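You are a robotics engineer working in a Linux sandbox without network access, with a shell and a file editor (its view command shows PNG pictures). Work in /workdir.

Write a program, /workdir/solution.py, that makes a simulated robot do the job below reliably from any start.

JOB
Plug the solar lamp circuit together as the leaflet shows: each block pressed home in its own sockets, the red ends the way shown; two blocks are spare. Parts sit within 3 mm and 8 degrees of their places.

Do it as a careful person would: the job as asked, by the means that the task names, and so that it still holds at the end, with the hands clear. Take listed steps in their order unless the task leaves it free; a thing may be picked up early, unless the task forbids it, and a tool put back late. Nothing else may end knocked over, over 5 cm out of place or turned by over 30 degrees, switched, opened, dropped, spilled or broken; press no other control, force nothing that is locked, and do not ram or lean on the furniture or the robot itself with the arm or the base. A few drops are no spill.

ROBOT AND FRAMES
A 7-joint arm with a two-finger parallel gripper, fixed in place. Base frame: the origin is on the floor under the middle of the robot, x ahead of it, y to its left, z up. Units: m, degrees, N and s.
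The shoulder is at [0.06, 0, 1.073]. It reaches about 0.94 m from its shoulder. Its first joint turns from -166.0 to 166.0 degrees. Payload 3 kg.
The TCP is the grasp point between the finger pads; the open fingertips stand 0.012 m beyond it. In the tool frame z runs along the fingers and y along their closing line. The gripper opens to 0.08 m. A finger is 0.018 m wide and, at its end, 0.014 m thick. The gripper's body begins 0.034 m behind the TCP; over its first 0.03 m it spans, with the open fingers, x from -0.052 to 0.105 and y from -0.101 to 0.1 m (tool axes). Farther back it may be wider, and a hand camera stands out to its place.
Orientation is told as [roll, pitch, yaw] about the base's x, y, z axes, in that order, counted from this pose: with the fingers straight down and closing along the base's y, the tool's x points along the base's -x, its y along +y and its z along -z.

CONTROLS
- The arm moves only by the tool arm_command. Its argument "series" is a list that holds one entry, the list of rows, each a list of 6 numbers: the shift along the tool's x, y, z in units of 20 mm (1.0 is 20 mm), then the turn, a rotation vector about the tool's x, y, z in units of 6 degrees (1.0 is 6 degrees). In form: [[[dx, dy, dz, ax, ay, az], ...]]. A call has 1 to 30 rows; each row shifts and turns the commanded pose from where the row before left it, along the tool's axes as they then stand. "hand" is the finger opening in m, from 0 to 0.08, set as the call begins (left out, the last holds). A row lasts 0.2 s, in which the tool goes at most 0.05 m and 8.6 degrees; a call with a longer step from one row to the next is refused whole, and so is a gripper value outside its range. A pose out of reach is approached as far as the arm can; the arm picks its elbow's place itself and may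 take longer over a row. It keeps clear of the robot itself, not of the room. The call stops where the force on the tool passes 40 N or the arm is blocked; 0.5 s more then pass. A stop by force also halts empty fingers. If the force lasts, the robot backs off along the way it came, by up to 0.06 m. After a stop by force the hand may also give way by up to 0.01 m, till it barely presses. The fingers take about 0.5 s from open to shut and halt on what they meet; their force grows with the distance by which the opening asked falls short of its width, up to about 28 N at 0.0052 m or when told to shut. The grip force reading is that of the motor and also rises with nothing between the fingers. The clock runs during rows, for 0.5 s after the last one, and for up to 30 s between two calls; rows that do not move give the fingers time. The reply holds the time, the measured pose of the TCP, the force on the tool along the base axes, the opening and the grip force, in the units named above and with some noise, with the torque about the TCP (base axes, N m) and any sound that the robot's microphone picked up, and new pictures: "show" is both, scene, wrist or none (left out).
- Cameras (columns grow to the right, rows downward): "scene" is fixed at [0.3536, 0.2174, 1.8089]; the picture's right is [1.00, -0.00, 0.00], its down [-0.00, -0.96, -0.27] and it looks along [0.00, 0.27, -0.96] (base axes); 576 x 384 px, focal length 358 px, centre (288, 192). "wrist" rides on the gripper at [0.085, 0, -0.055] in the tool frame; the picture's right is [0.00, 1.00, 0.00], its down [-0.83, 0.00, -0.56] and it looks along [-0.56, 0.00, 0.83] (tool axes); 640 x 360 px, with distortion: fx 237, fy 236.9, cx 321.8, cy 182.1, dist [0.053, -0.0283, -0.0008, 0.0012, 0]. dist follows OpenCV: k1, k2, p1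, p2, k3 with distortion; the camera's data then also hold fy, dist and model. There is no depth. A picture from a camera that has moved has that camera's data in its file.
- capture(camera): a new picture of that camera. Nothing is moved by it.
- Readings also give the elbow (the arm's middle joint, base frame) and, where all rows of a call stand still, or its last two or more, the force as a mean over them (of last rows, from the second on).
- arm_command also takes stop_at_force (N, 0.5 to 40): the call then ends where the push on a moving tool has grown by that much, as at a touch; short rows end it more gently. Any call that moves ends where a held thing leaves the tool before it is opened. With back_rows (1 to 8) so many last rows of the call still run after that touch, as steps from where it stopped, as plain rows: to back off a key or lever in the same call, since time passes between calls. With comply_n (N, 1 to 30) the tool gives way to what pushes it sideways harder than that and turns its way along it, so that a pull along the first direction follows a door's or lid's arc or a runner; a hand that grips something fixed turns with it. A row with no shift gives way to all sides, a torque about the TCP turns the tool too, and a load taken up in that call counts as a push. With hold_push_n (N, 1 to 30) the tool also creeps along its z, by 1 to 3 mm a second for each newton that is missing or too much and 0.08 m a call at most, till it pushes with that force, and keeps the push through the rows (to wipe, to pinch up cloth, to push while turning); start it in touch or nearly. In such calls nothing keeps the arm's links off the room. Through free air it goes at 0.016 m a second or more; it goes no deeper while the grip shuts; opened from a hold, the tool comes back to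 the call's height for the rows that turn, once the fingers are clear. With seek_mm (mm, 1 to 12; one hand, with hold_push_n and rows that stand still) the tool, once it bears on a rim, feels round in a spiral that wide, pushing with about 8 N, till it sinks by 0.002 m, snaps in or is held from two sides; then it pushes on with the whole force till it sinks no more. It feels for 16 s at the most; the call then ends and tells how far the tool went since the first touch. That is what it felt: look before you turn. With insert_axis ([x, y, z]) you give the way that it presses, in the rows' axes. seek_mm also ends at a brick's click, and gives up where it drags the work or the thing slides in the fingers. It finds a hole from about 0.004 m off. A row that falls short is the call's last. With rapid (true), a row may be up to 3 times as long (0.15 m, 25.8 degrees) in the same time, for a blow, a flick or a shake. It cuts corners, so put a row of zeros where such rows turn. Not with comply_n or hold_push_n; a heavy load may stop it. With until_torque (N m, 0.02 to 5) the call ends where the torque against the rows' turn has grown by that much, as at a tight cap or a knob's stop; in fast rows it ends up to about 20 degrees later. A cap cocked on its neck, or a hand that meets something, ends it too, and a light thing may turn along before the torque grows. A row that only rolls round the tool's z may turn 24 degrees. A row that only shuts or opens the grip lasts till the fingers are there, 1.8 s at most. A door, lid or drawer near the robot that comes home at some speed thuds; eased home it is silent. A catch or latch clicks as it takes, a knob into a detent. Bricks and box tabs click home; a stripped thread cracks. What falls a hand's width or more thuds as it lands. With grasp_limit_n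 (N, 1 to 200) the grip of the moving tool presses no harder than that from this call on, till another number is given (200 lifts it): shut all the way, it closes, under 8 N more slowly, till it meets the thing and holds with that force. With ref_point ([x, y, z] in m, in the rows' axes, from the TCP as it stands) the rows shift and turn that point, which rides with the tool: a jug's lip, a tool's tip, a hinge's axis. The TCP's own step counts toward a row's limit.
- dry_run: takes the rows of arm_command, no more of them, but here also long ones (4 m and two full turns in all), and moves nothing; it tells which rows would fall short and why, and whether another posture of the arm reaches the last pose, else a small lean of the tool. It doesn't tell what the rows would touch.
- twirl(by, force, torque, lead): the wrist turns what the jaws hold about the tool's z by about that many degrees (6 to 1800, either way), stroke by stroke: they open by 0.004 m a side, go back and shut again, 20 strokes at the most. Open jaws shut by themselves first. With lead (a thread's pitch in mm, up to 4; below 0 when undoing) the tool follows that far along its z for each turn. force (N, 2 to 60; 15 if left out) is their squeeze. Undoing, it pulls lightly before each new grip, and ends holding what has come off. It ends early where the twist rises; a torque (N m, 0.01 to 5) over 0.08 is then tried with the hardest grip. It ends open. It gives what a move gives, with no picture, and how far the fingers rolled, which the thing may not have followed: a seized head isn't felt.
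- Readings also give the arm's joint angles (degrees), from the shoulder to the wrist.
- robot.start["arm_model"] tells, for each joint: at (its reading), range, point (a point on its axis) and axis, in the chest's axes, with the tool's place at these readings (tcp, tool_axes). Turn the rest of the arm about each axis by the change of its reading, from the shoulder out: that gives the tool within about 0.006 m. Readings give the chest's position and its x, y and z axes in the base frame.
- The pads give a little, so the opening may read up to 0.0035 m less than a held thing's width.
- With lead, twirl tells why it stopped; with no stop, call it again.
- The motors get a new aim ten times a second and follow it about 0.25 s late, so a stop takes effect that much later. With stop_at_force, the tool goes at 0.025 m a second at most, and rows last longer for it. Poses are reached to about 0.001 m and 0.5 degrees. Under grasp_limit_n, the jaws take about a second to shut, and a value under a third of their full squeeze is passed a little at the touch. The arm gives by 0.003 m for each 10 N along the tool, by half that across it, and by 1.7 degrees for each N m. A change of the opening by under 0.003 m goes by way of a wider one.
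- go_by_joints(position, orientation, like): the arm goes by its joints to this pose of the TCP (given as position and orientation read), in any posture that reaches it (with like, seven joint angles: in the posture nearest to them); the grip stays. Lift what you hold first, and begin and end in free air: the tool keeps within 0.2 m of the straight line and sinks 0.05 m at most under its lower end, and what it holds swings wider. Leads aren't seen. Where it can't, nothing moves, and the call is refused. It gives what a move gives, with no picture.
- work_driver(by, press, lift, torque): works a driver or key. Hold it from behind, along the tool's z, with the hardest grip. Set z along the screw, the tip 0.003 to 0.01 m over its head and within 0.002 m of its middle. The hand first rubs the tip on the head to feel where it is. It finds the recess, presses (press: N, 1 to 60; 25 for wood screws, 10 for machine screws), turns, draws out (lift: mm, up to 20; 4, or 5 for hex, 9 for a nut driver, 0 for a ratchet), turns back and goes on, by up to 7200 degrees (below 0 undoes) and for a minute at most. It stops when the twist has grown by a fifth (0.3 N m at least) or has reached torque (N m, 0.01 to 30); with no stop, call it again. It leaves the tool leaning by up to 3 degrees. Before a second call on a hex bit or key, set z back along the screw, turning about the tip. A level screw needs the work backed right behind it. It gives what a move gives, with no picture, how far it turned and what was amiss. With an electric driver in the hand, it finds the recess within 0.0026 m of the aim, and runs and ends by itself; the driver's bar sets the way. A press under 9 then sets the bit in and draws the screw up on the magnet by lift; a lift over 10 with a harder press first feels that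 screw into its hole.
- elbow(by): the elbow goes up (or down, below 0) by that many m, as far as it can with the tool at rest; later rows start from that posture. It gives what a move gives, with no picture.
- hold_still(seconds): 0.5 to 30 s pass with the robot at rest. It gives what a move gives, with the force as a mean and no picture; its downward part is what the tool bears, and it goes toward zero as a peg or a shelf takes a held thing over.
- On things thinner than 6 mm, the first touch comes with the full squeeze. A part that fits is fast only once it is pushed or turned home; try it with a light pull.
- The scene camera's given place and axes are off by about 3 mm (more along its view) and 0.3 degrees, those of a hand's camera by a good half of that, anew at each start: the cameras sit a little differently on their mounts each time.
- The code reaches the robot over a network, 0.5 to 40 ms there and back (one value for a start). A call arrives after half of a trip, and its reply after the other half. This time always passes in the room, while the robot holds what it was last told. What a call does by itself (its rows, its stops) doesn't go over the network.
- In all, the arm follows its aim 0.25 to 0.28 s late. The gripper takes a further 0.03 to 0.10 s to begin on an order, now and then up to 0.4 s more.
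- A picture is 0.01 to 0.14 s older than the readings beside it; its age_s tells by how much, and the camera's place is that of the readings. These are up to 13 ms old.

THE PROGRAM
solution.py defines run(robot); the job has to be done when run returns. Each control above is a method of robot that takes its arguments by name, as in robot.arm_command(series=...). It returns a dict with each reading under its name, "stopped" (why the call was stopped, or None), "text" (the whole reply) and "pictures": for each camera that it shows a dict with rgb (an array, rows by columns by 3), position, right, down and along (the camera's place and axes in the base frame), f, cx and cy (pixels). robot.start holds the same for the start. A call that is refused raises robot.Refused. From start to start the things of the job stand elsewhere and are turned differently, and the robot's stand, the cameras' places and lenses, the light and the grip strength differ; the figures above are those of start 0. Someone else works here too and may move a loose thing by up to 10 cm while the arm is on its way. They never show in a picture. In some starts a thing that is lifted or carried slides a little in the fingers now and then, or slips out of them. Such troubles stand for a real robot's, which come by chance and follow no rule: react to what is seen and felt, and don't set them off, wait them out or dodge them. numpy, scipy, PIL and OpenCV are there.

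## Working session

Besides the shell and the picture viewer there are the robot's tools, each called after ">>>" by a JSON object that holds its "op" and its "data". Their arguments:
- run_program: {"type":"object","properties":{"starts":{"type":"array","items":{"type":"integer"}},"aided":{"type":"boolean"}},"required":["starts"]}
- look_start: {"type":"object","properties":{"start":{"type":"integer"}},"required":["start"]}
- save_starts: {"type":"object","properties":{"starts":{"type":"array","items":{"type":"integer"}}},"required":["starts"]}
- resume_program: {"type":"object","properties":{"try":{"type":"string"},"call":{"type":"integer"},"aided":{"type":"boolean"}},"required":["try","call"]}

Start 0 reads:
clock: 0.0
position: [0.41, 0.0873, 1.1054]
orientation: [0.0, 0.0, 0.0]
contact_force: [-0.5, 0.1, -0.5]
moment: [0.02, -0.02, -0.01]
gripper_width: 0.0801
gripper_force: 0.0
joint angles: [13.4, -35.2, 0.6, 147.0, 0.3, 68.2, 13.7]
elbow: [-0.0526, -0.0266, 1.3799]
chest position: [-0.0001, -0.0, 1.0729]
chest axes: [[1.0, 0.0, 0.0], [0.0, 1.0, 0.0], [0.0, 0.0, 1.0]]
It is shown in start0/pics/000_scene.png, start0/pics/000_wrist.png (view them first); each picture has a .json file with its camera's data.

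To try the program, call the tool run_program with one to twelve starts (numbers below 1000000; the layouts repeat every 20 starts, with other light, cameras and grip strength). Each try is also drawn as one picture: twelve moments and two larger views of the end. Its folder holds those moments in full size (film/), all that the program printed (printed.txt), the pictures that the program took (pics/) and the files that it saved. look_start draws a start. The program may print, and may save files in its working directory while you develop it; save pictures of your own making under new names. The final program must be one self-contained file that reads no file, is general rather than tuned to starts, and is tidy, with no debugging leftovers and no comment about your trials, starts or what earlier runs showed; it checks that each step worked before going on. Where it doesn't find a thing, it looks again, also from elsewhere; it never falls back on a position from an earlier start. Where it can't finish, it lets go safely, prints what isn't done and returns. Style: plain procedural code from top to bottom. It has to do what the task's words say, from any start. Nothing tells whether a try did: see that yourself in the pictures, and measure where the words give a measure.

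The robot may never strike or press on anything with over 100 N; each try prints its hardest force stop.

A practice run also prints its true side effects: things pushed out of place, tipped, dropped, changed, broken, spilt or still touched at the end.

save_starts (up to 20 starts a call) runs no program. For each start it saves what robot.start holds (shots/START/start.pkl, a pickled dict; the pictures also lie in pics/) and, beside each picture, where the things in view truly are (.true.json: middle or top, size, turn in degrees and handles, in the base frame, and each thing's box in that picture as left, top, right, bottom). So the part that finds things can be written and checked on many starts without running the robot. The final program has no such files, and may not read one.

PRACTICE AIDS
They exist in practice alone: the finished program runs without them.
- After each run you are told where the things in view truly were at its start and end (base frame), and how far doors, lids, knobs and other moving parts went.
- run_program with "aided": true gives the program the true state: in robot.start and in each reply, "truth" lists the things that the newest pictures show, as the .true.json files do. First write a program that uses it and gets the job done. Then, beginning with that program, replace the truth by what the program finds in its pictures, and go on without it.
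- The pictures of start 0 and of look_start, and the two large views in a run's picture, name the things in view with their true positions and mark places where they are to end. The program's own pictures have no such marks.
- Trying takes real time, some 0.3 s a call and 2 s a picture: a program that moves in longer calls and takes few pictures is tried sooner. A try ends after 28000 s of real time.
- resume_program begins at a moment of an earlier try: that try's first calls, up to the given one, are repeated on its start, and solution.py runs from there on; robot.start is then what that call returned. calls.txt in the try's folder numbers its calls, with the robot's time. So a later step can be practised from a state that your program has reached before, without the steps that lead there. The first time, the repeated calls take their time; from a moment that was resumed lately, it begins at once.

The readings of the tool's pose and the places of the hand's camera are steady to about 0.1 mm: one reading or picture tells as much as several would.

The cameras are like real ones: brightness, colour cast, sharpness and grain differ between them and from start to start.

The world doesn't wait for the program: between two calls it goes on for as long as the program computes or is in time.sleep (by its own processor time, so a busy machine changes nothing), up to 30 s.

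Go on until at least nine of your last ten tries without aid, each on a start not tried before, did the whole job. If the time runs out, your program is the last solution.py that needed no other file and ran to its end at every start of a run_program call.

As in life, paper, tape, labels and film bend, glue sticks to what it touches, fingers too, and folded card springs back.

```bash
cd /workdir; ls -laR . | head -50; cat start0/pics/*.json; nproc; free -g
```

```text
.:
total 16
drwxr-xr-x  4 agent agent 4096 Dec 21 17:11 .
drwxr-xr-x 22 root  root  4096 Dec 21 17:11 ..
drwxr-xr-x  2 agent agent 4096 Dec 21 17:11 pics
drwxr-xr-x  3 agent agent 4096 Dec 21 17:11 start0

./pics:
total 8
drwxr-xr-x 2 agent agent 4096 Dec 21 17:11 .
drwxr-xr-x 4 agent agent 4096 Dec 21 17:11 ..

./start0:
total 12
drwxr-xr-x 3 agent agent 4096 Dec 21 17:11 .
drwxr-xr-x 4 agent agent 4096 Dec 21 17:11 ..
drwxr-xr-x 2 agent agent 4096 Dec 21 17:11 pics

./start0/pics:
total 652
drwxr-xr-x 2 agent agent   4096 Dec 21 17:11 .
drwxr-xr-x 3 agent agent   4096 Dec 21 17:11 ..
-rw-r--r-- 1 agent agent    195 Jan  1  1970 000_scene.json
-rw-r--r-- 1 agent agent 340100 Jan  1  1970 000_scene.png
-rw-r--r-- 1 agent agent    271 Jan  1  1970 000_wrist.json
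-rw-r--r-- 1 agent agent 304224 Jan  1  1970 000_wrist.png
{"position": [0.3536, 0.2174, 1.8089], "right": [1.0, -0.0012, 0.0], "down": [-0.0012, -0.9617, -0.2741], "along": [0.0003, 0.2741, -0.9617], "f": 357.7, "cx": 288.0, "cy": 192.0, "age_s": 0.026}{"position": [0.3236, 0.0868, 1.16], "right": [-0.0012, 1.0, -0.0016], "down": [0.8275, 0.002, 0.5615], "along": [0.5615, -0.0006, -0.8275], "f": 237.0, "cx": 321.8, "cy": 182.1, "fy": 236.9, "dist": [0.053, -0.0283, -0.0008, 0.0012, 0], "model": "radial", "age_s": 0.04}2
               total        used        free      shared  buff/cache   available
Mem:               3           0           3           0           0           3
Swap:              0           0           0
```

View /workdir/start0/pics/000_scene.png

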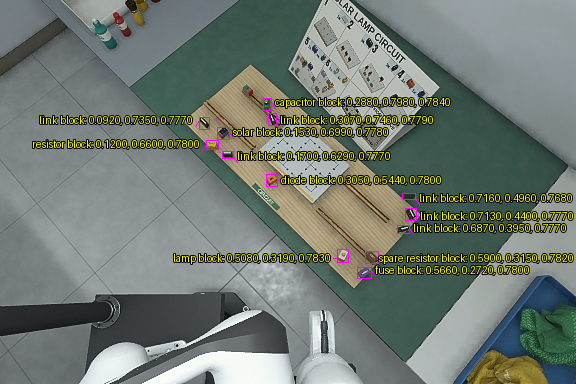

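View /workdir/start0/pics/000_wrist.png

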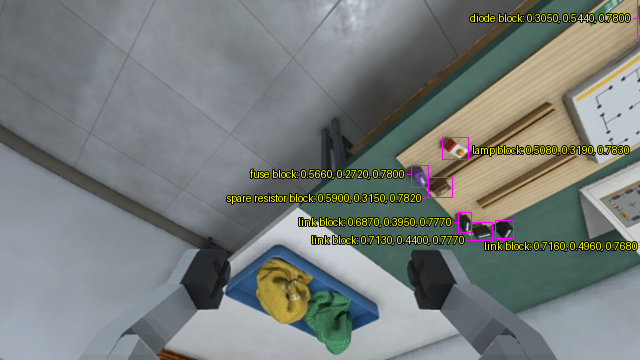

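>>> {"op": "save_starts", "data": {"starts": [0,1,2,3,4,5,6,7,8,9,10,11,12,13,14,15,16,17,18,19]}}

```text
shots/0: start.pkl, pics/000_scene.true.json, pics/000_wrist.true.json
shots/1: start.pkl, pics/000_scene.true.json, pics/000_wrist.true.json
shots/2: start.pkl, pics/000_scene.true.json, pics/000_wrist.true.json
shots/3: start.pkl, pics/000_scene.true.json, pics/000_wrist.true.json
shots/4: start.pkl, pics/000_scene.true.json, pics/000_wrist.true.json
shots/5: start.pkl, pics/000_scene.true.json, pics/000_wrist.true.json
shots/6: start.pkl, pics/000_scene.true.json, pics/000_wrist.true.json
shots/7: start.pkl, pics/000_scene.true.json, pics/000_wrist.true.json
shots/8: start.pkl, pics/000_scene.true.json, pics/000_wrist.true.json
shots/9: start.pkl, pics/000_scene.true.json, pics/000_wrist.true.json
shots/10: start.pkl, pics/000_scene.true.json, pics/000_wrist.true.json
shots/11: start.pkl, pics/000_scene.true.json, pics/000_wrist.true.json
shots/12: start.pkl, pics/000_scene.true.json, pics/000_wrist.true.json
shots/13: start.pkl, pics/000_scene.true.json, pics/000_wrist.true.json
shots/14: start.pkl, pics/000_scene.true.json, pics/000_wrist.true.json
shots/15: start.pkl, pics/000_scene.true.json, pics/000_wrist.true.json
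shots/16: start.pkl, pics/000_scene.true.json, pics/000_wrist.true.json
shots/17: start.pkl, pics/000_scene.true.json, pics/000_wrist.true.json
shots/18: start.pkl, pics/000_scene.true.json, pics/000_wrist.true.json
shots/19: start.pkl, pics/000_scene.true.json, pics/000_wrist.true.json
```

>>> {"op": "look_start", "data": {"start": 1}}

```text
clock: 0.0
position: [0.4508, 0.1495, 1.0061]
orientation: [0.0, 0.0, 0.0]
contact_force: [-0.2, 0.0, -0.5]
moment: [0.03, 0.03, -0.02]
gripper_width: 0.0802
gripper_force: 0.1
joint angles: [20.7, -17.3, 0.2, 147.8, 0.1, 49.6, 20.8]
elbow: [0.0448, -0.007, 1.399]
chest position: [0.0, 0.0001, 1.0729]
chest axes: [[1.0, 0.0, 0.0], [0.0, 1.0, 0.0], [0.0, 0.0, 1.0]]
pictures: runs/002_start1/pics/000_scene.png, runs/002_start1/pics/000_wrist.png
```

```bash
cd /workdir; ls -R shots/0; python3 -c "
import json,pickle
print(json.dumps(json.load(open('shots/0/pics/000_scene.true.json')),indent=None))
d=pickle.load(open('shots/0/start.pkl','rb'))
for k,v in d.items():
    if k!='pictures': print(k,v)
print({k:{a:(b if a!='rgb' else b.shape) for a,b in v.items()} for k,v in d['pictures'].items()})
"; python3 -c "import cv2,scipy,numpy,sys;print(cv2.__version__,scipy.__version__,numpy.__version__,sys.version)"; pip list 2>/dev/null
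```

```text
shots/0:
pics
start.pkl

shots/0/pics:
000_scene.json
000_scene.png
000_scene.true.json
000_wrist.json
000_wrist.png
000_wrist.true.json
{"time_s": 0.0, "things": [{"name": "solar block", "centre": [0.153, 0.699, 0.778], "size": [0.03, 0.018, 0.037], "yaw": -132.0, "tilt": 0, "foot_top_z": [0.759, 0.796], "box": [217, 127, 229, 139]}, {"name": "diode block", "centre": [0.305, 0.544, 0.78], "size": [0.03, 0.018, 0.041], "yaw": -146.0, "tilt": 0, "foot_top_z": [0.759, 0.8], "box": [266, 174, 277, 186]}, {"name": "capacitor block", "centre": [0.288, 0.798, 0.784], "size": [0.03, 0.018, 0.047], "yaw": 75.0, "tilt": 0, "foot_top_z": [0.761, 0.808], "box": [263, 98, 271, 110]}, {"name": "fuse block", "centre": [0.566, 0.272, 0.78], "size": [0.03, 0.018, 0.041], "yaw": -149.0, "tilt": 0, "foot_top_z": [0.759, 0.8], "box": [357, 267, 371, 278]}, {"name": "resistor block", "centre": [0.12, 0.66, 0.78], "size": [0.03, 0.018, 0.041], "yaw": 169.0, "tilt": 0, "foot_top_z": [0.759, 0.8], "box": [206, 140, 218, 149]}, {"name": "lamp block", "centre": [0.508, 0.319, 0.783], "size": [0.03, 0.018, 0.048], "yaw": -119.0, "tilt": 0, "foot_top_z": [0.759, 0.807], "box": [337, 249, 348, 262]}, {"name": "link block", "centre": [0.17, 0.629, 0.777], "size": [0.03, 0.014, 0.036], "yaw": 0.0, "tilt": 0, "foot_top_z": [0.759, 0.795], "box": [222, 151, 233, 158]}, {"name": "link block", "centre": [0.687, 0.395, 0.777], "size": [0.03, 0.014, 0.036], "yaw": -165.0, "tilt": 0, "foot_top_z": [0.759, 0.795], "box": [397, 225, 409, 233]}, {"name": "link block", "centre": [0.092, 0.735, 0.777], "size": [0.03, 0.014, 0.036], "yaw": 134.0, "tilt": 0, "foot_top_z": [0.759, 0.795], "box": [199, 117, 209, 129]}, {"name": "link block", "centre": [0.713, 0.44, 0.777], "size": [0.03, 0.014, 0.036],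 "yaw": -67.0, "tilt": 0, "foot_top_z": [0.759, 0.795], "box": [405, 208, 416, 220]}, {"name": "link block", "centre": [0.307, 0.746, 0.779], "size": [0.03, 0.014, 0.036], "yaw": -68.0, "tilt": 4, "foot_top_z": [0.76, 0.797], "box": [268, 113, 276, 125]}, {"name": "link block", "centre": [0.716, 0.496, 0.768], "size": [0.03, 0.014, 0.036], "yaw": -180.0, "tilt": 0, "foot_top_z": [0.75, 0.786], "box": [402, 193, 415, 199]}, {"name": "spare resistor block", "centre": [0.59, 0.315, 0.782], "size": [0.03, 0.018, 0.041], "yaw": -45.0, "tilt": 0, "foot_top_z": [0.761, 0.802], "box": [365, 251, 378, 263]}]}
stopped None
text clock: 0.0
position: [0.41, 0.0873, 1.1054]
orientation: [0.0, 0.0, 0.0]
contact_force: [-0.5, 0.1, -0.5]
moment: [0.02, -0.02, -0.01]
gripper_width: 0.0801
gripper_force: 0.0
joint angles: [13.4, -35.2, 0.6, 147.0, 0.3, 68.2, 13.7]
elbow: [-0.0526, -0.0266, 1.3799]
chest position: [-0.0001, -0.0, 1.0729]
chest axes: [[1.0, 0.0, 0.0], [0.0, 1.0, 0.0], [0.0, 0.0, 1.0]]
clock 0.0
position [0.41, 0.0873, 1.1054]
orientation [0.0, 0.0, 0.0]
contact_force [-0.5, 0.1, -0.5]
moment [0.02, -0.02, -0.01]
gripper_width 0.0801
gripper_force 0.0
joint angles [13.4, -35.2, 0.6, 147.0, 0.3, 68.2, 13.7]
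elbow [-0.0526, -0.0266, 1.3799]
chest position [-0.0001, -0.0, 1.0729]
chest axes [[1.0, 0.0, 0.0], [0.0, 1.0, 0.0], [0.0, 0.0, 1.0]]
arm_model {'at': [13.36, -35.16, 0.56, 147.01, 0.34, 68.16, 13.69], 'range': [[-164.0, 164.0], [-99.0, 99.0], [-164.0, 164.0], [6.0, 174.0], [-164.0, 164.0], [-33.0, 179.0], [-209.0, 119.0]], 'point': [[0.06, 0.0, 0.0], [0.06, 0.0, 0.0], [-0.1171, -0.0421, 0.2583], [-0.0516, -0.0257, 0.3058], [0.3244, 0.0664, 0.2395], [0.3244, 0.0664, 0.2395], [0.4099, 0.0872, 0.1325]], 'axis': [[0.0, 0.0, 1.0], [-0.2311, 0.9729, 0.0], [-0.5603, -0.1331, 0.8175], [-0.2389, 0.971, -0.0056], [0.9018, 0.2197, -0.3721], [-0.2367, 0.9716, -0.0001], [-0.0001, -0.0001, -1.0]], 'slides': [False, False, False, False, False, False, False], 'tcp': [0.4098, 0.0872, 0.0325], 'tool_axes': [[-1.0, 0.0, 0.0001], [0.0, 1.0, -0.0001], [-0.0001, -0.0001, -1.0]]}
{'scene': {'position': array([0.3536, 0.2174, 1.8089]), 'right': array([ 1.    , -0.0012,  0.    ]), 'down': array([-0.0012, -0.9617, -0.2741]), 'along': array([ 3.000e-04,  2.741e-01, -9.617e-01]), 'f': 357.7, 'cx': 288.0, 'cy': 192.0, 'age_s': 0.026, 'rgb': (384, 576, 3)}, 'wrist': {'position': array([0.3236, 0.0868, 1.16  ]), 'right': array([-0.0012,  1.    , -0.0016]), 'down': array([0.8275, 0.002 , 0.5615]), 'along': array([ 5.615e-01, -6.000e-04, -8.275e-01]), 'f': 237.0, 'cx': 321.8, 'cy': 182.1, 'fy': 236.9, 'dist': array([ 0.053 , -0.0283, -0.0008,  0.0012,  0.    ]), 'model': 'radial', 'age_s': 0.04, 'rgb': (360, 640, 3)}}
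4.12.0 1.16.1 2.3.5 3.13.15 (main, Aug  5 2026, 12:25:43) [GCC 15.3.0]
```

View /workdir/runs/002_start1/pics/000_scene.png

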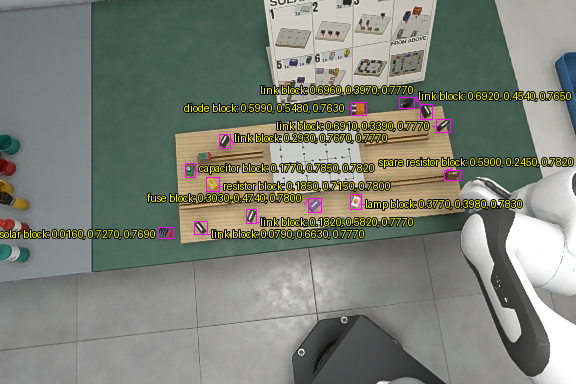

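View /workdir/runs/002_start1/pics/000_wrist.png

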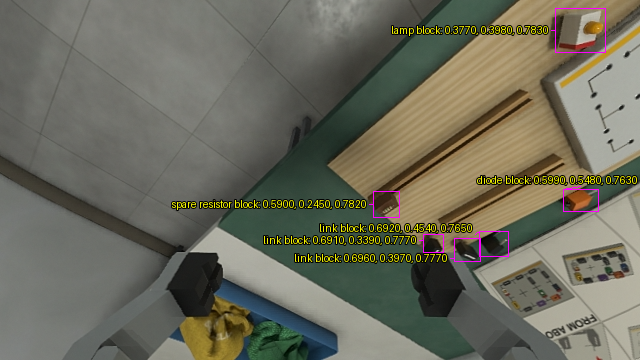

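```bash
cd /workdir; python3 -c "
import json,pickle,cv2,numpy as np
for s in range(20):
    d=pickle.load(open(f'shots/{s}/start.pkl','rb'))
    t=json.load(open(f'shots/{s}/pics/000_scene.true.json'))
    print('---',s,d['position'],d['orientation'],d['chest position'],d['pictures']['scene']['position'],d['pictures']['scene']['f'],d['pictures']['wrist']['f'], list(t.keys()))
    for x in t['things']:
        print('  ',x['name'],x['centre'],x['size'],x['yaw'],x['tilt'],x['foot_top_z'], {k:v for k,v in x.items() if k not in ('name','centre','size','yaw','tilt','foot_top_z','box')} or '')
" > truths.txt; head -150 truths.txt
python3 -c "
import pickle,cv2,numpy as np
for k in range(0,20,4):
    ims=[pickle.load(open(f'/workdir/shots/{s}/start.pkl','rb'))['pictures']['scene']['rgb'][:,:,::-1] for s in range(k,k+4)]
    m=np.vstack([np.hstack(ims[:2]),np.hstack(ims[2:])])
    cv2.imwrite(f'/workdir/pics/m{k}.png',cv2.resize(m,None,fx=1.5,fy=1.5,interpolation=cv2.INTER_CUBIC))
"
```

```text
--- 0 [0.41, 0.0873, 1.1054] [0.0, 0.0, 0.0] [-0.0001, -0.0, 1.0729] [0.3536 0.2174 1.8089] 357.7 237.0 ['time_s', 'things']
   solar block [0.153, 0.699, 0.778] [0.03, 0.018, 0.037] -132.0 0 [0.759, 0.796] 
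   diode block [0.305, 0.544, 0.78] [0.03, 0.018, 0.041] -146.0 0 [0.759, 0.8] 
   capacitor block [0.288, 0.798, 0.784] [0.03, 0.018, 0.047] 75.0 0 [0.761, 0.808] 
   fuse block [0.566, 0.272, 0.78] [0.03, 0.018, 0.041] -149.0 0 [0.759, 0.8] 
   resistor block [0.12, 0.66, 0.78] [0.03, 0.018, 0.041] 169.0 0 [0.759, 0.8] 
   lamp block [0.508, 0.319, 0.783] [0.03, 0.018, 0.048] -119.0 0 [0.759, 0.807] 
   link block [0.17, 0.629, 0.777] [0.03, 0.014, 0.036] 0.0 0 [0.759, 0.795] 
   link block [0.687, 0.395, 0.777] [0.03, 0.014, 0.036] -165.0 0 [0.759, 0.795] 
   link block [0.092, 0.735, 0.777] [0.03, 0.014, 0.036] 134.0 0 [0.759, 0.795] 
   link block [0.713, 0.44, 0.777] [0.03, 0.014, 0.036] -67.0 0 [0.759, 0.795] 
   link block [0.307, 0.746, 0.779] [0.03, 0.014, 0.036] -68.0 4 [0.76, 0.797] 
   link block [0.716, 0.496, 0.768] [0.03, 0.014, 0.036] -180.0 0 [0.75, 0.786] 
   spare resistor block [0.59, 0.315, 0.782] [0.03, 0.018, 0.041] -45.0 0 [0.761, 0.802] 
--- 1 [0.4508, 0.1495, 1.0061] [0.0, 0.0, 0.0] [0.0, 0.0001, 1.0729] [0.0843 0.3871 1.826 ] 418.7 237.0 ['time_s', 'things']
   solar block [0.016, 0.727, 0.769] [0.03, 0.018, 0.037] -74.0 0 [0.75, 0.787] 
   diode block [0.599, 0.548, 0.763] [0.03, 0.018, 0.041] 34.0 89 [0.75, 0.777] 
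   capacitor block [0.177, 0.785, 0.782] [0.03, 0.018, 0.047] 32.0 0 [0.759, 0.806] 
   fuse block [0.303, 0.474, 0.78] [0.03, 0.018, 0.041] 172.0 0 [0.759, 0.8] 
   resistor block [0.185, 0.715, 0.78] [0.03, 0.018, 0.041] -99.0 0 [0.759, 0.8] 
   lamp block [0.377, 0.398, 0.783] [0.03, 0.018, 0.048] 16.0 0 [0.759, 0.807] 
   link block [0.293, 0.767, 0.777] [0.03, 0.014, 0.036] -169.0 0 [0.759, 0.795] 
   link block [0.691, 0.339, 0.777] [0.03, 0.014, 0.036] 167.0 0 [0.759, 0.795] 
   link block [0.079, 0.663, 0.777] [0.03, 0.014, 0.036] -102.0 0 [0.759, 0.795] 
   link block [0.692, 0.454, 0.765] [0.03, 0.014, 0.036] -81.0 90 [0.75, 0.78] 
   link block [0.182, 0.582, 0.777] [0.03, 0.014, 0.036] 15.0 0 [0.759, 0.795] 
   link block [0.696, 0.397, 0.777] [0.03, 0.014, 0.036] 62.0 0 [0.759, 0.795] 
   spare resistor block [0.59, 0.245, 0.782] [0.03, 0.018, 0.041] -45.0 0 [0.761, 0.802] 
--- 2 [0.2259, 0.4093, 1.0542] [0.0, 0.0, 0.0] [0.0001, -0.0, 1.0731] [0.214  0.329  1.8961] 411.7 237.0 ['time_s', 'things']
   solar block [0.267, 0.818, 0.778] [0.03, 0.018, 0.037] -172.0 0 [0.759, 0.796] 
   diode block [0.291, 0.429, 0.78] [0.03, 0.018, 0.041] -111.0 0 [0.759, 0.8] 
   capacitor block [0.101, 0.817, 0.773] [0.03, 0.018, 0.047] -71.0 0 [0.75, 0.797] 
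   fuse block [0.721, 0.326, 0.771] [0.03, 0.018, 0.041] -154.0 0 [0.75, 0.791] 
   resistor block [0.117, 0.729, 0.782] [0.03, 0.018, 0.041] 76.0 0 [0.761, 0.802] 
   lamp block [0.648, 0.516, 0.759] [0.03, 0.018, 0.048] 106.0 90 [0.75, 0.768] 
   link block [0.04, 0.732, 0.768] [0.03, 0.014, 0.036] 82.0 0 [0.75, 0.786] 
   link block [0.529, 0.238, 0.777] [0.03, 0.014, 0.036] 28.0 0 [0.759, 0.795] 
   link block [0.353, 0.387, 0.777] [0.03, 0.014, 0.036] 103.0 0 [0.759, 0.795] 
   link block [0.591, 0.148, 0.757] [0.03, 0.014, 0.036] 4.0 90 [0.75, 0.764] 
   link block [0.39, 0.761, 0.757] [0.03, 0.014, 0.036] 67.0 90 [0.75, 0.764] 
   link block [0.461, 0.272, 0.777] [0.03, 0.014, 0.036] -27.0 0 [0.759, 0.795] 
   circuit work board [0.385, 0.527, 0.762] [0.74, 0.3, 0.025] -45.0 0 [0.75, 0.775] 
   socket panel [0.403, 0.544, 0.77] [0.236, 0.168, 0.022] -45.0 0 [0.759, 0.781] 
--- 3 [-0.0549, 0.482, 1.0853] [0.0, 0.0, 0.0] [0.0001, -0.0001, 1.0731] [0.1191 0.149  2.1788] 527.5 237.0 ['time_s', 'things']
   solar block [0.206, 0.486, 0.778] [0.03, 0.018, 0.037] 71.0 0 [0.759, 0.796] 
   diode block [0.289, 0.345, 0.78] [0.03, 0.018, 0.041] 139.0 0 [0.759, 0.8] 
   capacitor block [0.105, 0.571, 0.782] [0.03, 0.018, 0.047] -153.0 0 [0.759, 0.806] 
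   fuse block [0.494, 0.216, 0.78] [0.03, 0.018, 0.041] -154.0 0 [0.759, 0.8] 
   resistor block [0.211, 0.663, 0.78] [0.03, 0.018, 0.041] 23.0 0 [0.759, 0.8] 
   lamp block [0.723, 0.313, 0.783] [0.03, 0.018, 0.048] -10.0 0 [0.759, 0.807] 
   link block [0.029, 0.718, 0.757] [0.03, 0.014, 0.036] 89.0 90 [0.75, 0.764] 
   link block [0.521, 0.375, 0.777] [0.03, 0.014, 0.036] -100.0 0 [0.759, 0.795] 
   link block [0.064, 0.721, 0.757] [0.03, 0.014, 0.036] 146.0 90 [0.75, 0.764] 
   link block [0.482, 0.342, 0.777] [0.03, 0.014, 0.036] 172.0 0 [0.759, 0.795] 
   link block [0.025, 0.617, 0.777] [0.03, 0.014, 0.036] -128.0 0 [0.759, 0.795] 
   link block [0.591, 0.221, 0.777] [0.03, 0.014, 0.036] -67.0 0 [0.759, 0.795] 
--- 4 [0.0326, 0.4599, 1.0715] [0.0, 0.0, 0.0] [0.0, 0.0, 1.073] [0.2806 0.2319 1.7784] 395.4 237.0 ['time_s', 'things']
   solar block [0.134, 0.67, 0.778] [0.03, 0.018, 0.037] 174.0 0 [0.759, 0.796] 
   diode block [0.427, 0.397, 0.768] [0.03, 0.018, 0.041] 54.0 90 [0.759, 0.777] 
   capacitor block [-0.016, 0.614, 0.782] [0.03, 0.018, 0.047] -135.0 0 [0.759, 0.806] 
   fuse block [0.518, 0.294, 0.78] [0.03, 0.018, 0.041] -92.0 0 [0.759, 0.8] 
   resistor block [-0.053, 0.801, 0.765] [0.03, 0.018, 0.041] -50.0 90 [0.75, 0.78] 
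   lamp block [0.427, 0.499, 0.783] [0.03, 0.018, 0.048] 165.0 0 [0.759, 0.807] 
   link block [0.117, 0.508, 0.777] [0.03, 0.014, 0.036] 174.0 0 [0.759, 0.795] 
   link block [0.287, 0.334, 0.777] [0.03, 0.014, 0.036] 106.0 0 [0.759, 0.795] 
   link block [0.038, 0.593, 0.777] [0.03, 0.014, 0.036] 15.0 0 [0.759, 0.795] 
   link block [0.545, 0.518, 0.757] [0.03, 0.014, 0.036] -13.0 90 [0.75, 0.764] 
   link block [0.087, 0.541, 0.777] [0.03, 0.014, 0.036] -92.0 0 [0.759, 0.795] 
   link block [0.382, 0.214, 0.777] [0.03, 0.014, 0.036] 48.0 0 [0.759, 0.795] 
   circuit work board [0.244, 0.527, 0.762] [0.74, 0.3, 0.025] -45.0 0 [0.75, 0.775] 
   socket panel [0.262, 0.544, 0.77] [0.236, 0.168, 0.022] -45.0 0 [0.759, 0.781] 
   spare lamp block [0.086, 0.777, 0.785] [0.03, 0.018, 0.048] -45.0 0 [0.761, 0.809] 
--- 5 [0.4378, 0.2663, 1.0211] [0.0, 0.0, 0.0] [-0.0001, -0.0001, 1.0729] [-0.1037  0.3333  1.7408] 429.4 237.0 ['time_s', 'things']
   solar block [0.31, 0.789, 0.759] [0.03, 0.018, 0.037] 68.0 90 [0.75, 0.768] 
   diode block [0.358, 0.644, 0.765] [0.03, 0.018, 0.041] -138.0 90 [0.75, 0.78] 
   capacitor block [0.1, 0.523, 0.782] [0.03, 0.018, 0.047] 40.0 0 [0.759, 0.806] 
   fuse block [0.45, 0.526, 0.78] [0.03, 0.018, 0.041] 134.0 0 [0.759, 0.8] 
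   resistor block [0.284, 0.236, 0.759] [0.03, 0.018, 0.041] 132.0 90 [0.75, 0.768] 
   lamp block [0.583, 0.321, 0.783] [0.03, 0.018, 0.048] -41.0 0 [0.759, 0.807] 
   link block [0.215, 0.361, 0.777] [0.03, 0.014, 0.036] 92.0 0 [0.759, 0.795] 
   link block [0.503, 0.26, 0.777] [0.03, 0.014, 0.036] -171.0 0 [0.759, 0.795] 
   link block [0.031, 0.72, 0.768] [0.03, 0.014, 0.036] -87.0 0 [0.75, 0.786] 
   link block [0.153, 0.426, 0.777] [0.03, 0.014, 0.036] 29.0 0 [0.759, 0.795] 
   link block [0.206, 0.67, 0.779] [0.03, 0.014, 0.036] -155.0 4 [0.76, 0.798] 
   link block [0.491, 0.319, 0.777] [0.03, 0.014, 0.036] 57.0 0 [0.759, 0.795] 
   spare resistor block [0.519, 0.174, 0.782] [0.03, 0.018, 0.041] -45.0 0 [0.761, 0.802] 
   socket panel [0.332, 0.474, 0.77] [0.236, 0.168, 0.022] -45.0 0 [0.759, 0.781] 
   circuit work board [0.315, 0.456, 0.762] [0.74, 0.3, 0.025] -45.0 0 [0.75, 0.775] 
   circuit leaflet [0.583, 0.597, 0.883] [0.42, 0.193, 0.265] -41.0 0 [0.75, 1.015] 
--- 6 [-0.047, 0.4377, 1.0216] [0.0, 0.0, 0.0] [0.0001, 0.0002, 1.0728] [0.0709 0.2725 1.7873] 469.8 237.0 ['time_s', 'things']
   solar block [0.134, 0.52, 0.778] [0.03, 0.018, 0.037] -47.0 0 [0.759, 0.796] 
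   diode block [0.58, 0.226, 0.78] [0.03, 0.018, 0.041] -52.0 0 [0.759, 0.8] 
   capacitor block [0.066, 0.751, 0.773] [0.03, 0.018, 0.047] -42.0 0 [0.75, 0.797] 
   fuse block [0.381, 0.628, 0.761] [0.03, 0.018, 0.041] -163.0 63 [0.744, 0.778] 
   resistor block [0.31, 0.326, 0.78] [0.03, 0.018, 0.041] -162.0 0 [0.759, 0.8] 
   lamp block [0.423, 0.32, 0.783] [0.03, 0.018, 0.048] -2.0 0 [0.759, 0.807] 
   link block [0.269, 0.644, 0.777] [0.03, 0.014, 0.036] 128.0 0 [0.759, 0.795] 
   link block [0.489, 0.257, 0.777] [0.03, 0.014, 0.036] -156.0 0 [0.759, 0.795] 
   link block [0.471, 0.506, 0.777] [0.03, 0.014, 0.036] -41.0 0 [0.759, 0.795] 
   link block [0.222, 0.399, 0.777] [0.03, 0.014, 0.036] 128.0 0 [0.759, 0.795] 
   link block [0.036, 0.558, 0.777] [0.03, 0.014, 0.036] 155.0 0 [0.759, 0.795] 
   link block [0.295, 0.222, 0.768] [0.03, 0.014, 0.036] -71.0 180 [0.75, 0.786] 
   spare lamp block [0.156, 0.706, 0.785] [0.03, 0.018, 0.048] -45.0 0 [0.761, 0.809] 
   circuit work board [0.315, 0.456, 0.762] [0.74, 0.3, 0.025] -45.0 0 [0.75, 0.775] 
--- 7 [0.4284, 0.2722, 1.0031] [0.0, 0.0, 0.0] [0.0, -0.0002, 1.0731] [0.2276 0.3606 1.795 ] 432.3 237.0 ['time_s', 'things']
   solar block [0.4, 0.72, 0.778] [0.03, 0.018, 0.037] 145.0 0 [0.759, 0.796] 
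   diode block [0.301, 0.411, 0.78] [0.03, 0.018, 0.041] 98.0 0 [0.759, 0.8] 
   capacitor block [0.202, 0.549, 0.782] [0.03, 0.018, 0.047] 96.0 0 [0.759, 0.806] 
   fuse block [0.504, 0.438, 0.78] [0.03, 0.018, 0.041] 116.0 0 [0.759, 0.8] 
   resistor block [0.243, 0.694, 0.78] [0.03, 0.018, 0.041] 92.0 0 [0.759, 0.8] 
   lamp block [0.444, 0.277, 0.783] [0.03, 0.018, 0.048] 74.0 0 [0.759, 0.807] 
   link block [0.293, 0.478, 0.777] [0.03, 0.014, 0.036] 34.0 0 [0.759, 0.795] 
   link block [0.408, 0.336, 0.777] [0.03, 0.014, 0.036] 10.0 0 [0.759, 0.795] 
   link block [0.253, 0.816, 0.777] [0.03, 0.014, 0.036] 94.0 0 [0.759, 0.795] 
   link block [0.233, 0.484, 0.777] [0.03, 0.014, 0.036] -91.0 0 [0.759, 0.795] 
   link block [0.116, 0.625, 0.777] [0.03, 0.014, 0.036] 144.0 0 [0.759, 0.795] 
   link block [0.54, 0.247, 0.777] [0.03, 0.014, 0.036] 145.0 0 [0.759, 0.795] 
   spare resistor block [0.554, 0.28, 0.782] [0.03, 0.018, 0.041] -45.0 0 [0.761, 0.802] 
   circuit work board [0.35, 0.562, 0.762] [0.74, 0.3, 0.025] -45.0 0 [0.75, 0.775] 
   socket panel [0.368, 0.58, 0.77] [0.236, 0.168, 0.022] -45.0 0 [0.759, 0.781] 
--- 8 [0.364, 0.321, 1.0229] [0.0, 0.0, 0.0] [-0.0001, 0.0001, 1.073] [0.239  0.0594 1.8594] 454.7 237.0 ['time_s', 'things']
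   solar block [0.435, 0.637, 0.769] [0.03, 0.018, 0.037] -93.0 0 [0.75, 0.787] 
   diode block [0.504, -0.159, 0.78] [0.03, 0.018, 0.041] -25.0 0 [0.759, 0.8] 
   capacitor block [0.492, 0.362, 0.782] [0.03, 0.018, 0.047] 67.0 0 [0.759, 0.806] 
   fuse block [0.656, 0.041, 0.771] [0.03, 0.018, 0.041] -76.0 0 [0.75, 0.791] 
   resistor block [0.5, 0.509, 0.78] [0.03, 0.018, 0.041] 25.0 0 [0.759, 0.8] 
   lamp block [0.398, -0.091, 0.783] [0.03, 0.018, 0.048] -36.0 0 [0.759, 0.807] 
   link block [0.576, 0.541, 0.777] [0.03, 0.014, 0.036] 163.0 0 [0.759, 0.795] 
   link block [0.735, -0.09, 0.757] [0.03, 0.014, 0.036] 42.0 90 [0.75, 0.764] 
   link block [0.658, 0.362, 0.768] [0.03, 0.014, 0.036] -21.0 0 [0.75, 0.786] 
   link block [0.363, 0.204, 0.777] [0.03, 0.014, 0.036] -31.0 0 [0.759, 0.795] 
   link block [0.38, 0.35, 0.777] [0.03, 0.014, 0.036] -130.0 0 [0.759, 0.795] 
   link block [0.533, -0.118, 0.777] [0.03, 0.014, 0.036] -22.0 0 [0.759, 0.795] 
   socket panel [0.52, 0.2, 0.77] [0.236, 0.168, 0.022] -90.0 0 [0.759, 0.781] 
   circuit work board [0.495, 0.2, 0.762] [0.74, 0.3, 0.025] -90.0 0 [0.75, 0.775] 
   spare lamp block [0.56, 0.489, 0.785] [0.03, 0.018, 0.048] -90.0 0 [0.761, 0.809] 
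--- 9 [0.321, 0.4381, 1.0985] [0.0, 0.0, 0.0] [0.0001, 0.0001, 1.073] [-0.032   0.656   1.7959] 333.4 237.0 ['time_s', 'things']
   solar block [-0.001, 0.767, 0.769] [0.03, 0.018, 0.037] 40.0 0 [0.75, 0.787] 
   diode block [0.555, 0.463, 0.781] [0.03, 0.018, 0.041] -136.0 5 [0.76, 0.803] 
   capacitor block [0.215, 0.834, 0.782] [0.03, 0.018, 0.047] 129.0 0 [0.759, 0.806] 
   fuse block [0.238, 0.511, 0.78] [0.03, 0.018, 0.041] -108.0 0 [0.759, 0.8] 
   resistor block [0.151, 0.605, 0.78] [0.03, 0.018, 0.041] -77.0 0 [0.759, 0.8] 
   lamp block [0.534, 0.528, 0.783] [0.03, 0.018, 0.048] -144.0 0 [0.759, 0.807] 
   link block [0.495, 0.742, 0.768] [0.03, 0.014, 0.036] 130.0 180 [0.75, 0.786] 
   link block [0.427, 0.307, 0.777] [0.03, 0.014, 0.036] 27.0 0 [0.759, 0.795] 
   link block [0.194, 0.694, 0.777] [0.03, 0.014, 0.036] 67.0 0 [0.759, 0.795] 
   link block [0.487, 0.361, 0.779] [0.03, 0.014, 0.036] -129.0 1 [0.761, 0.797] 
   link block [0.275, 0.781, 0.777] [0.03, 0.014, 0.036] -40.0 0 [0.759, 0.795] 
   link block [0.373, 0.352, 0.777] [0.03, 0.014, 0.036] 122.0 0 [0.759, 0.795] 
   socket panel [0.368, 0.58, 0.77] [0.236, 0.168, 0.022] -45.0 0 [0.759, 0.781] 
```

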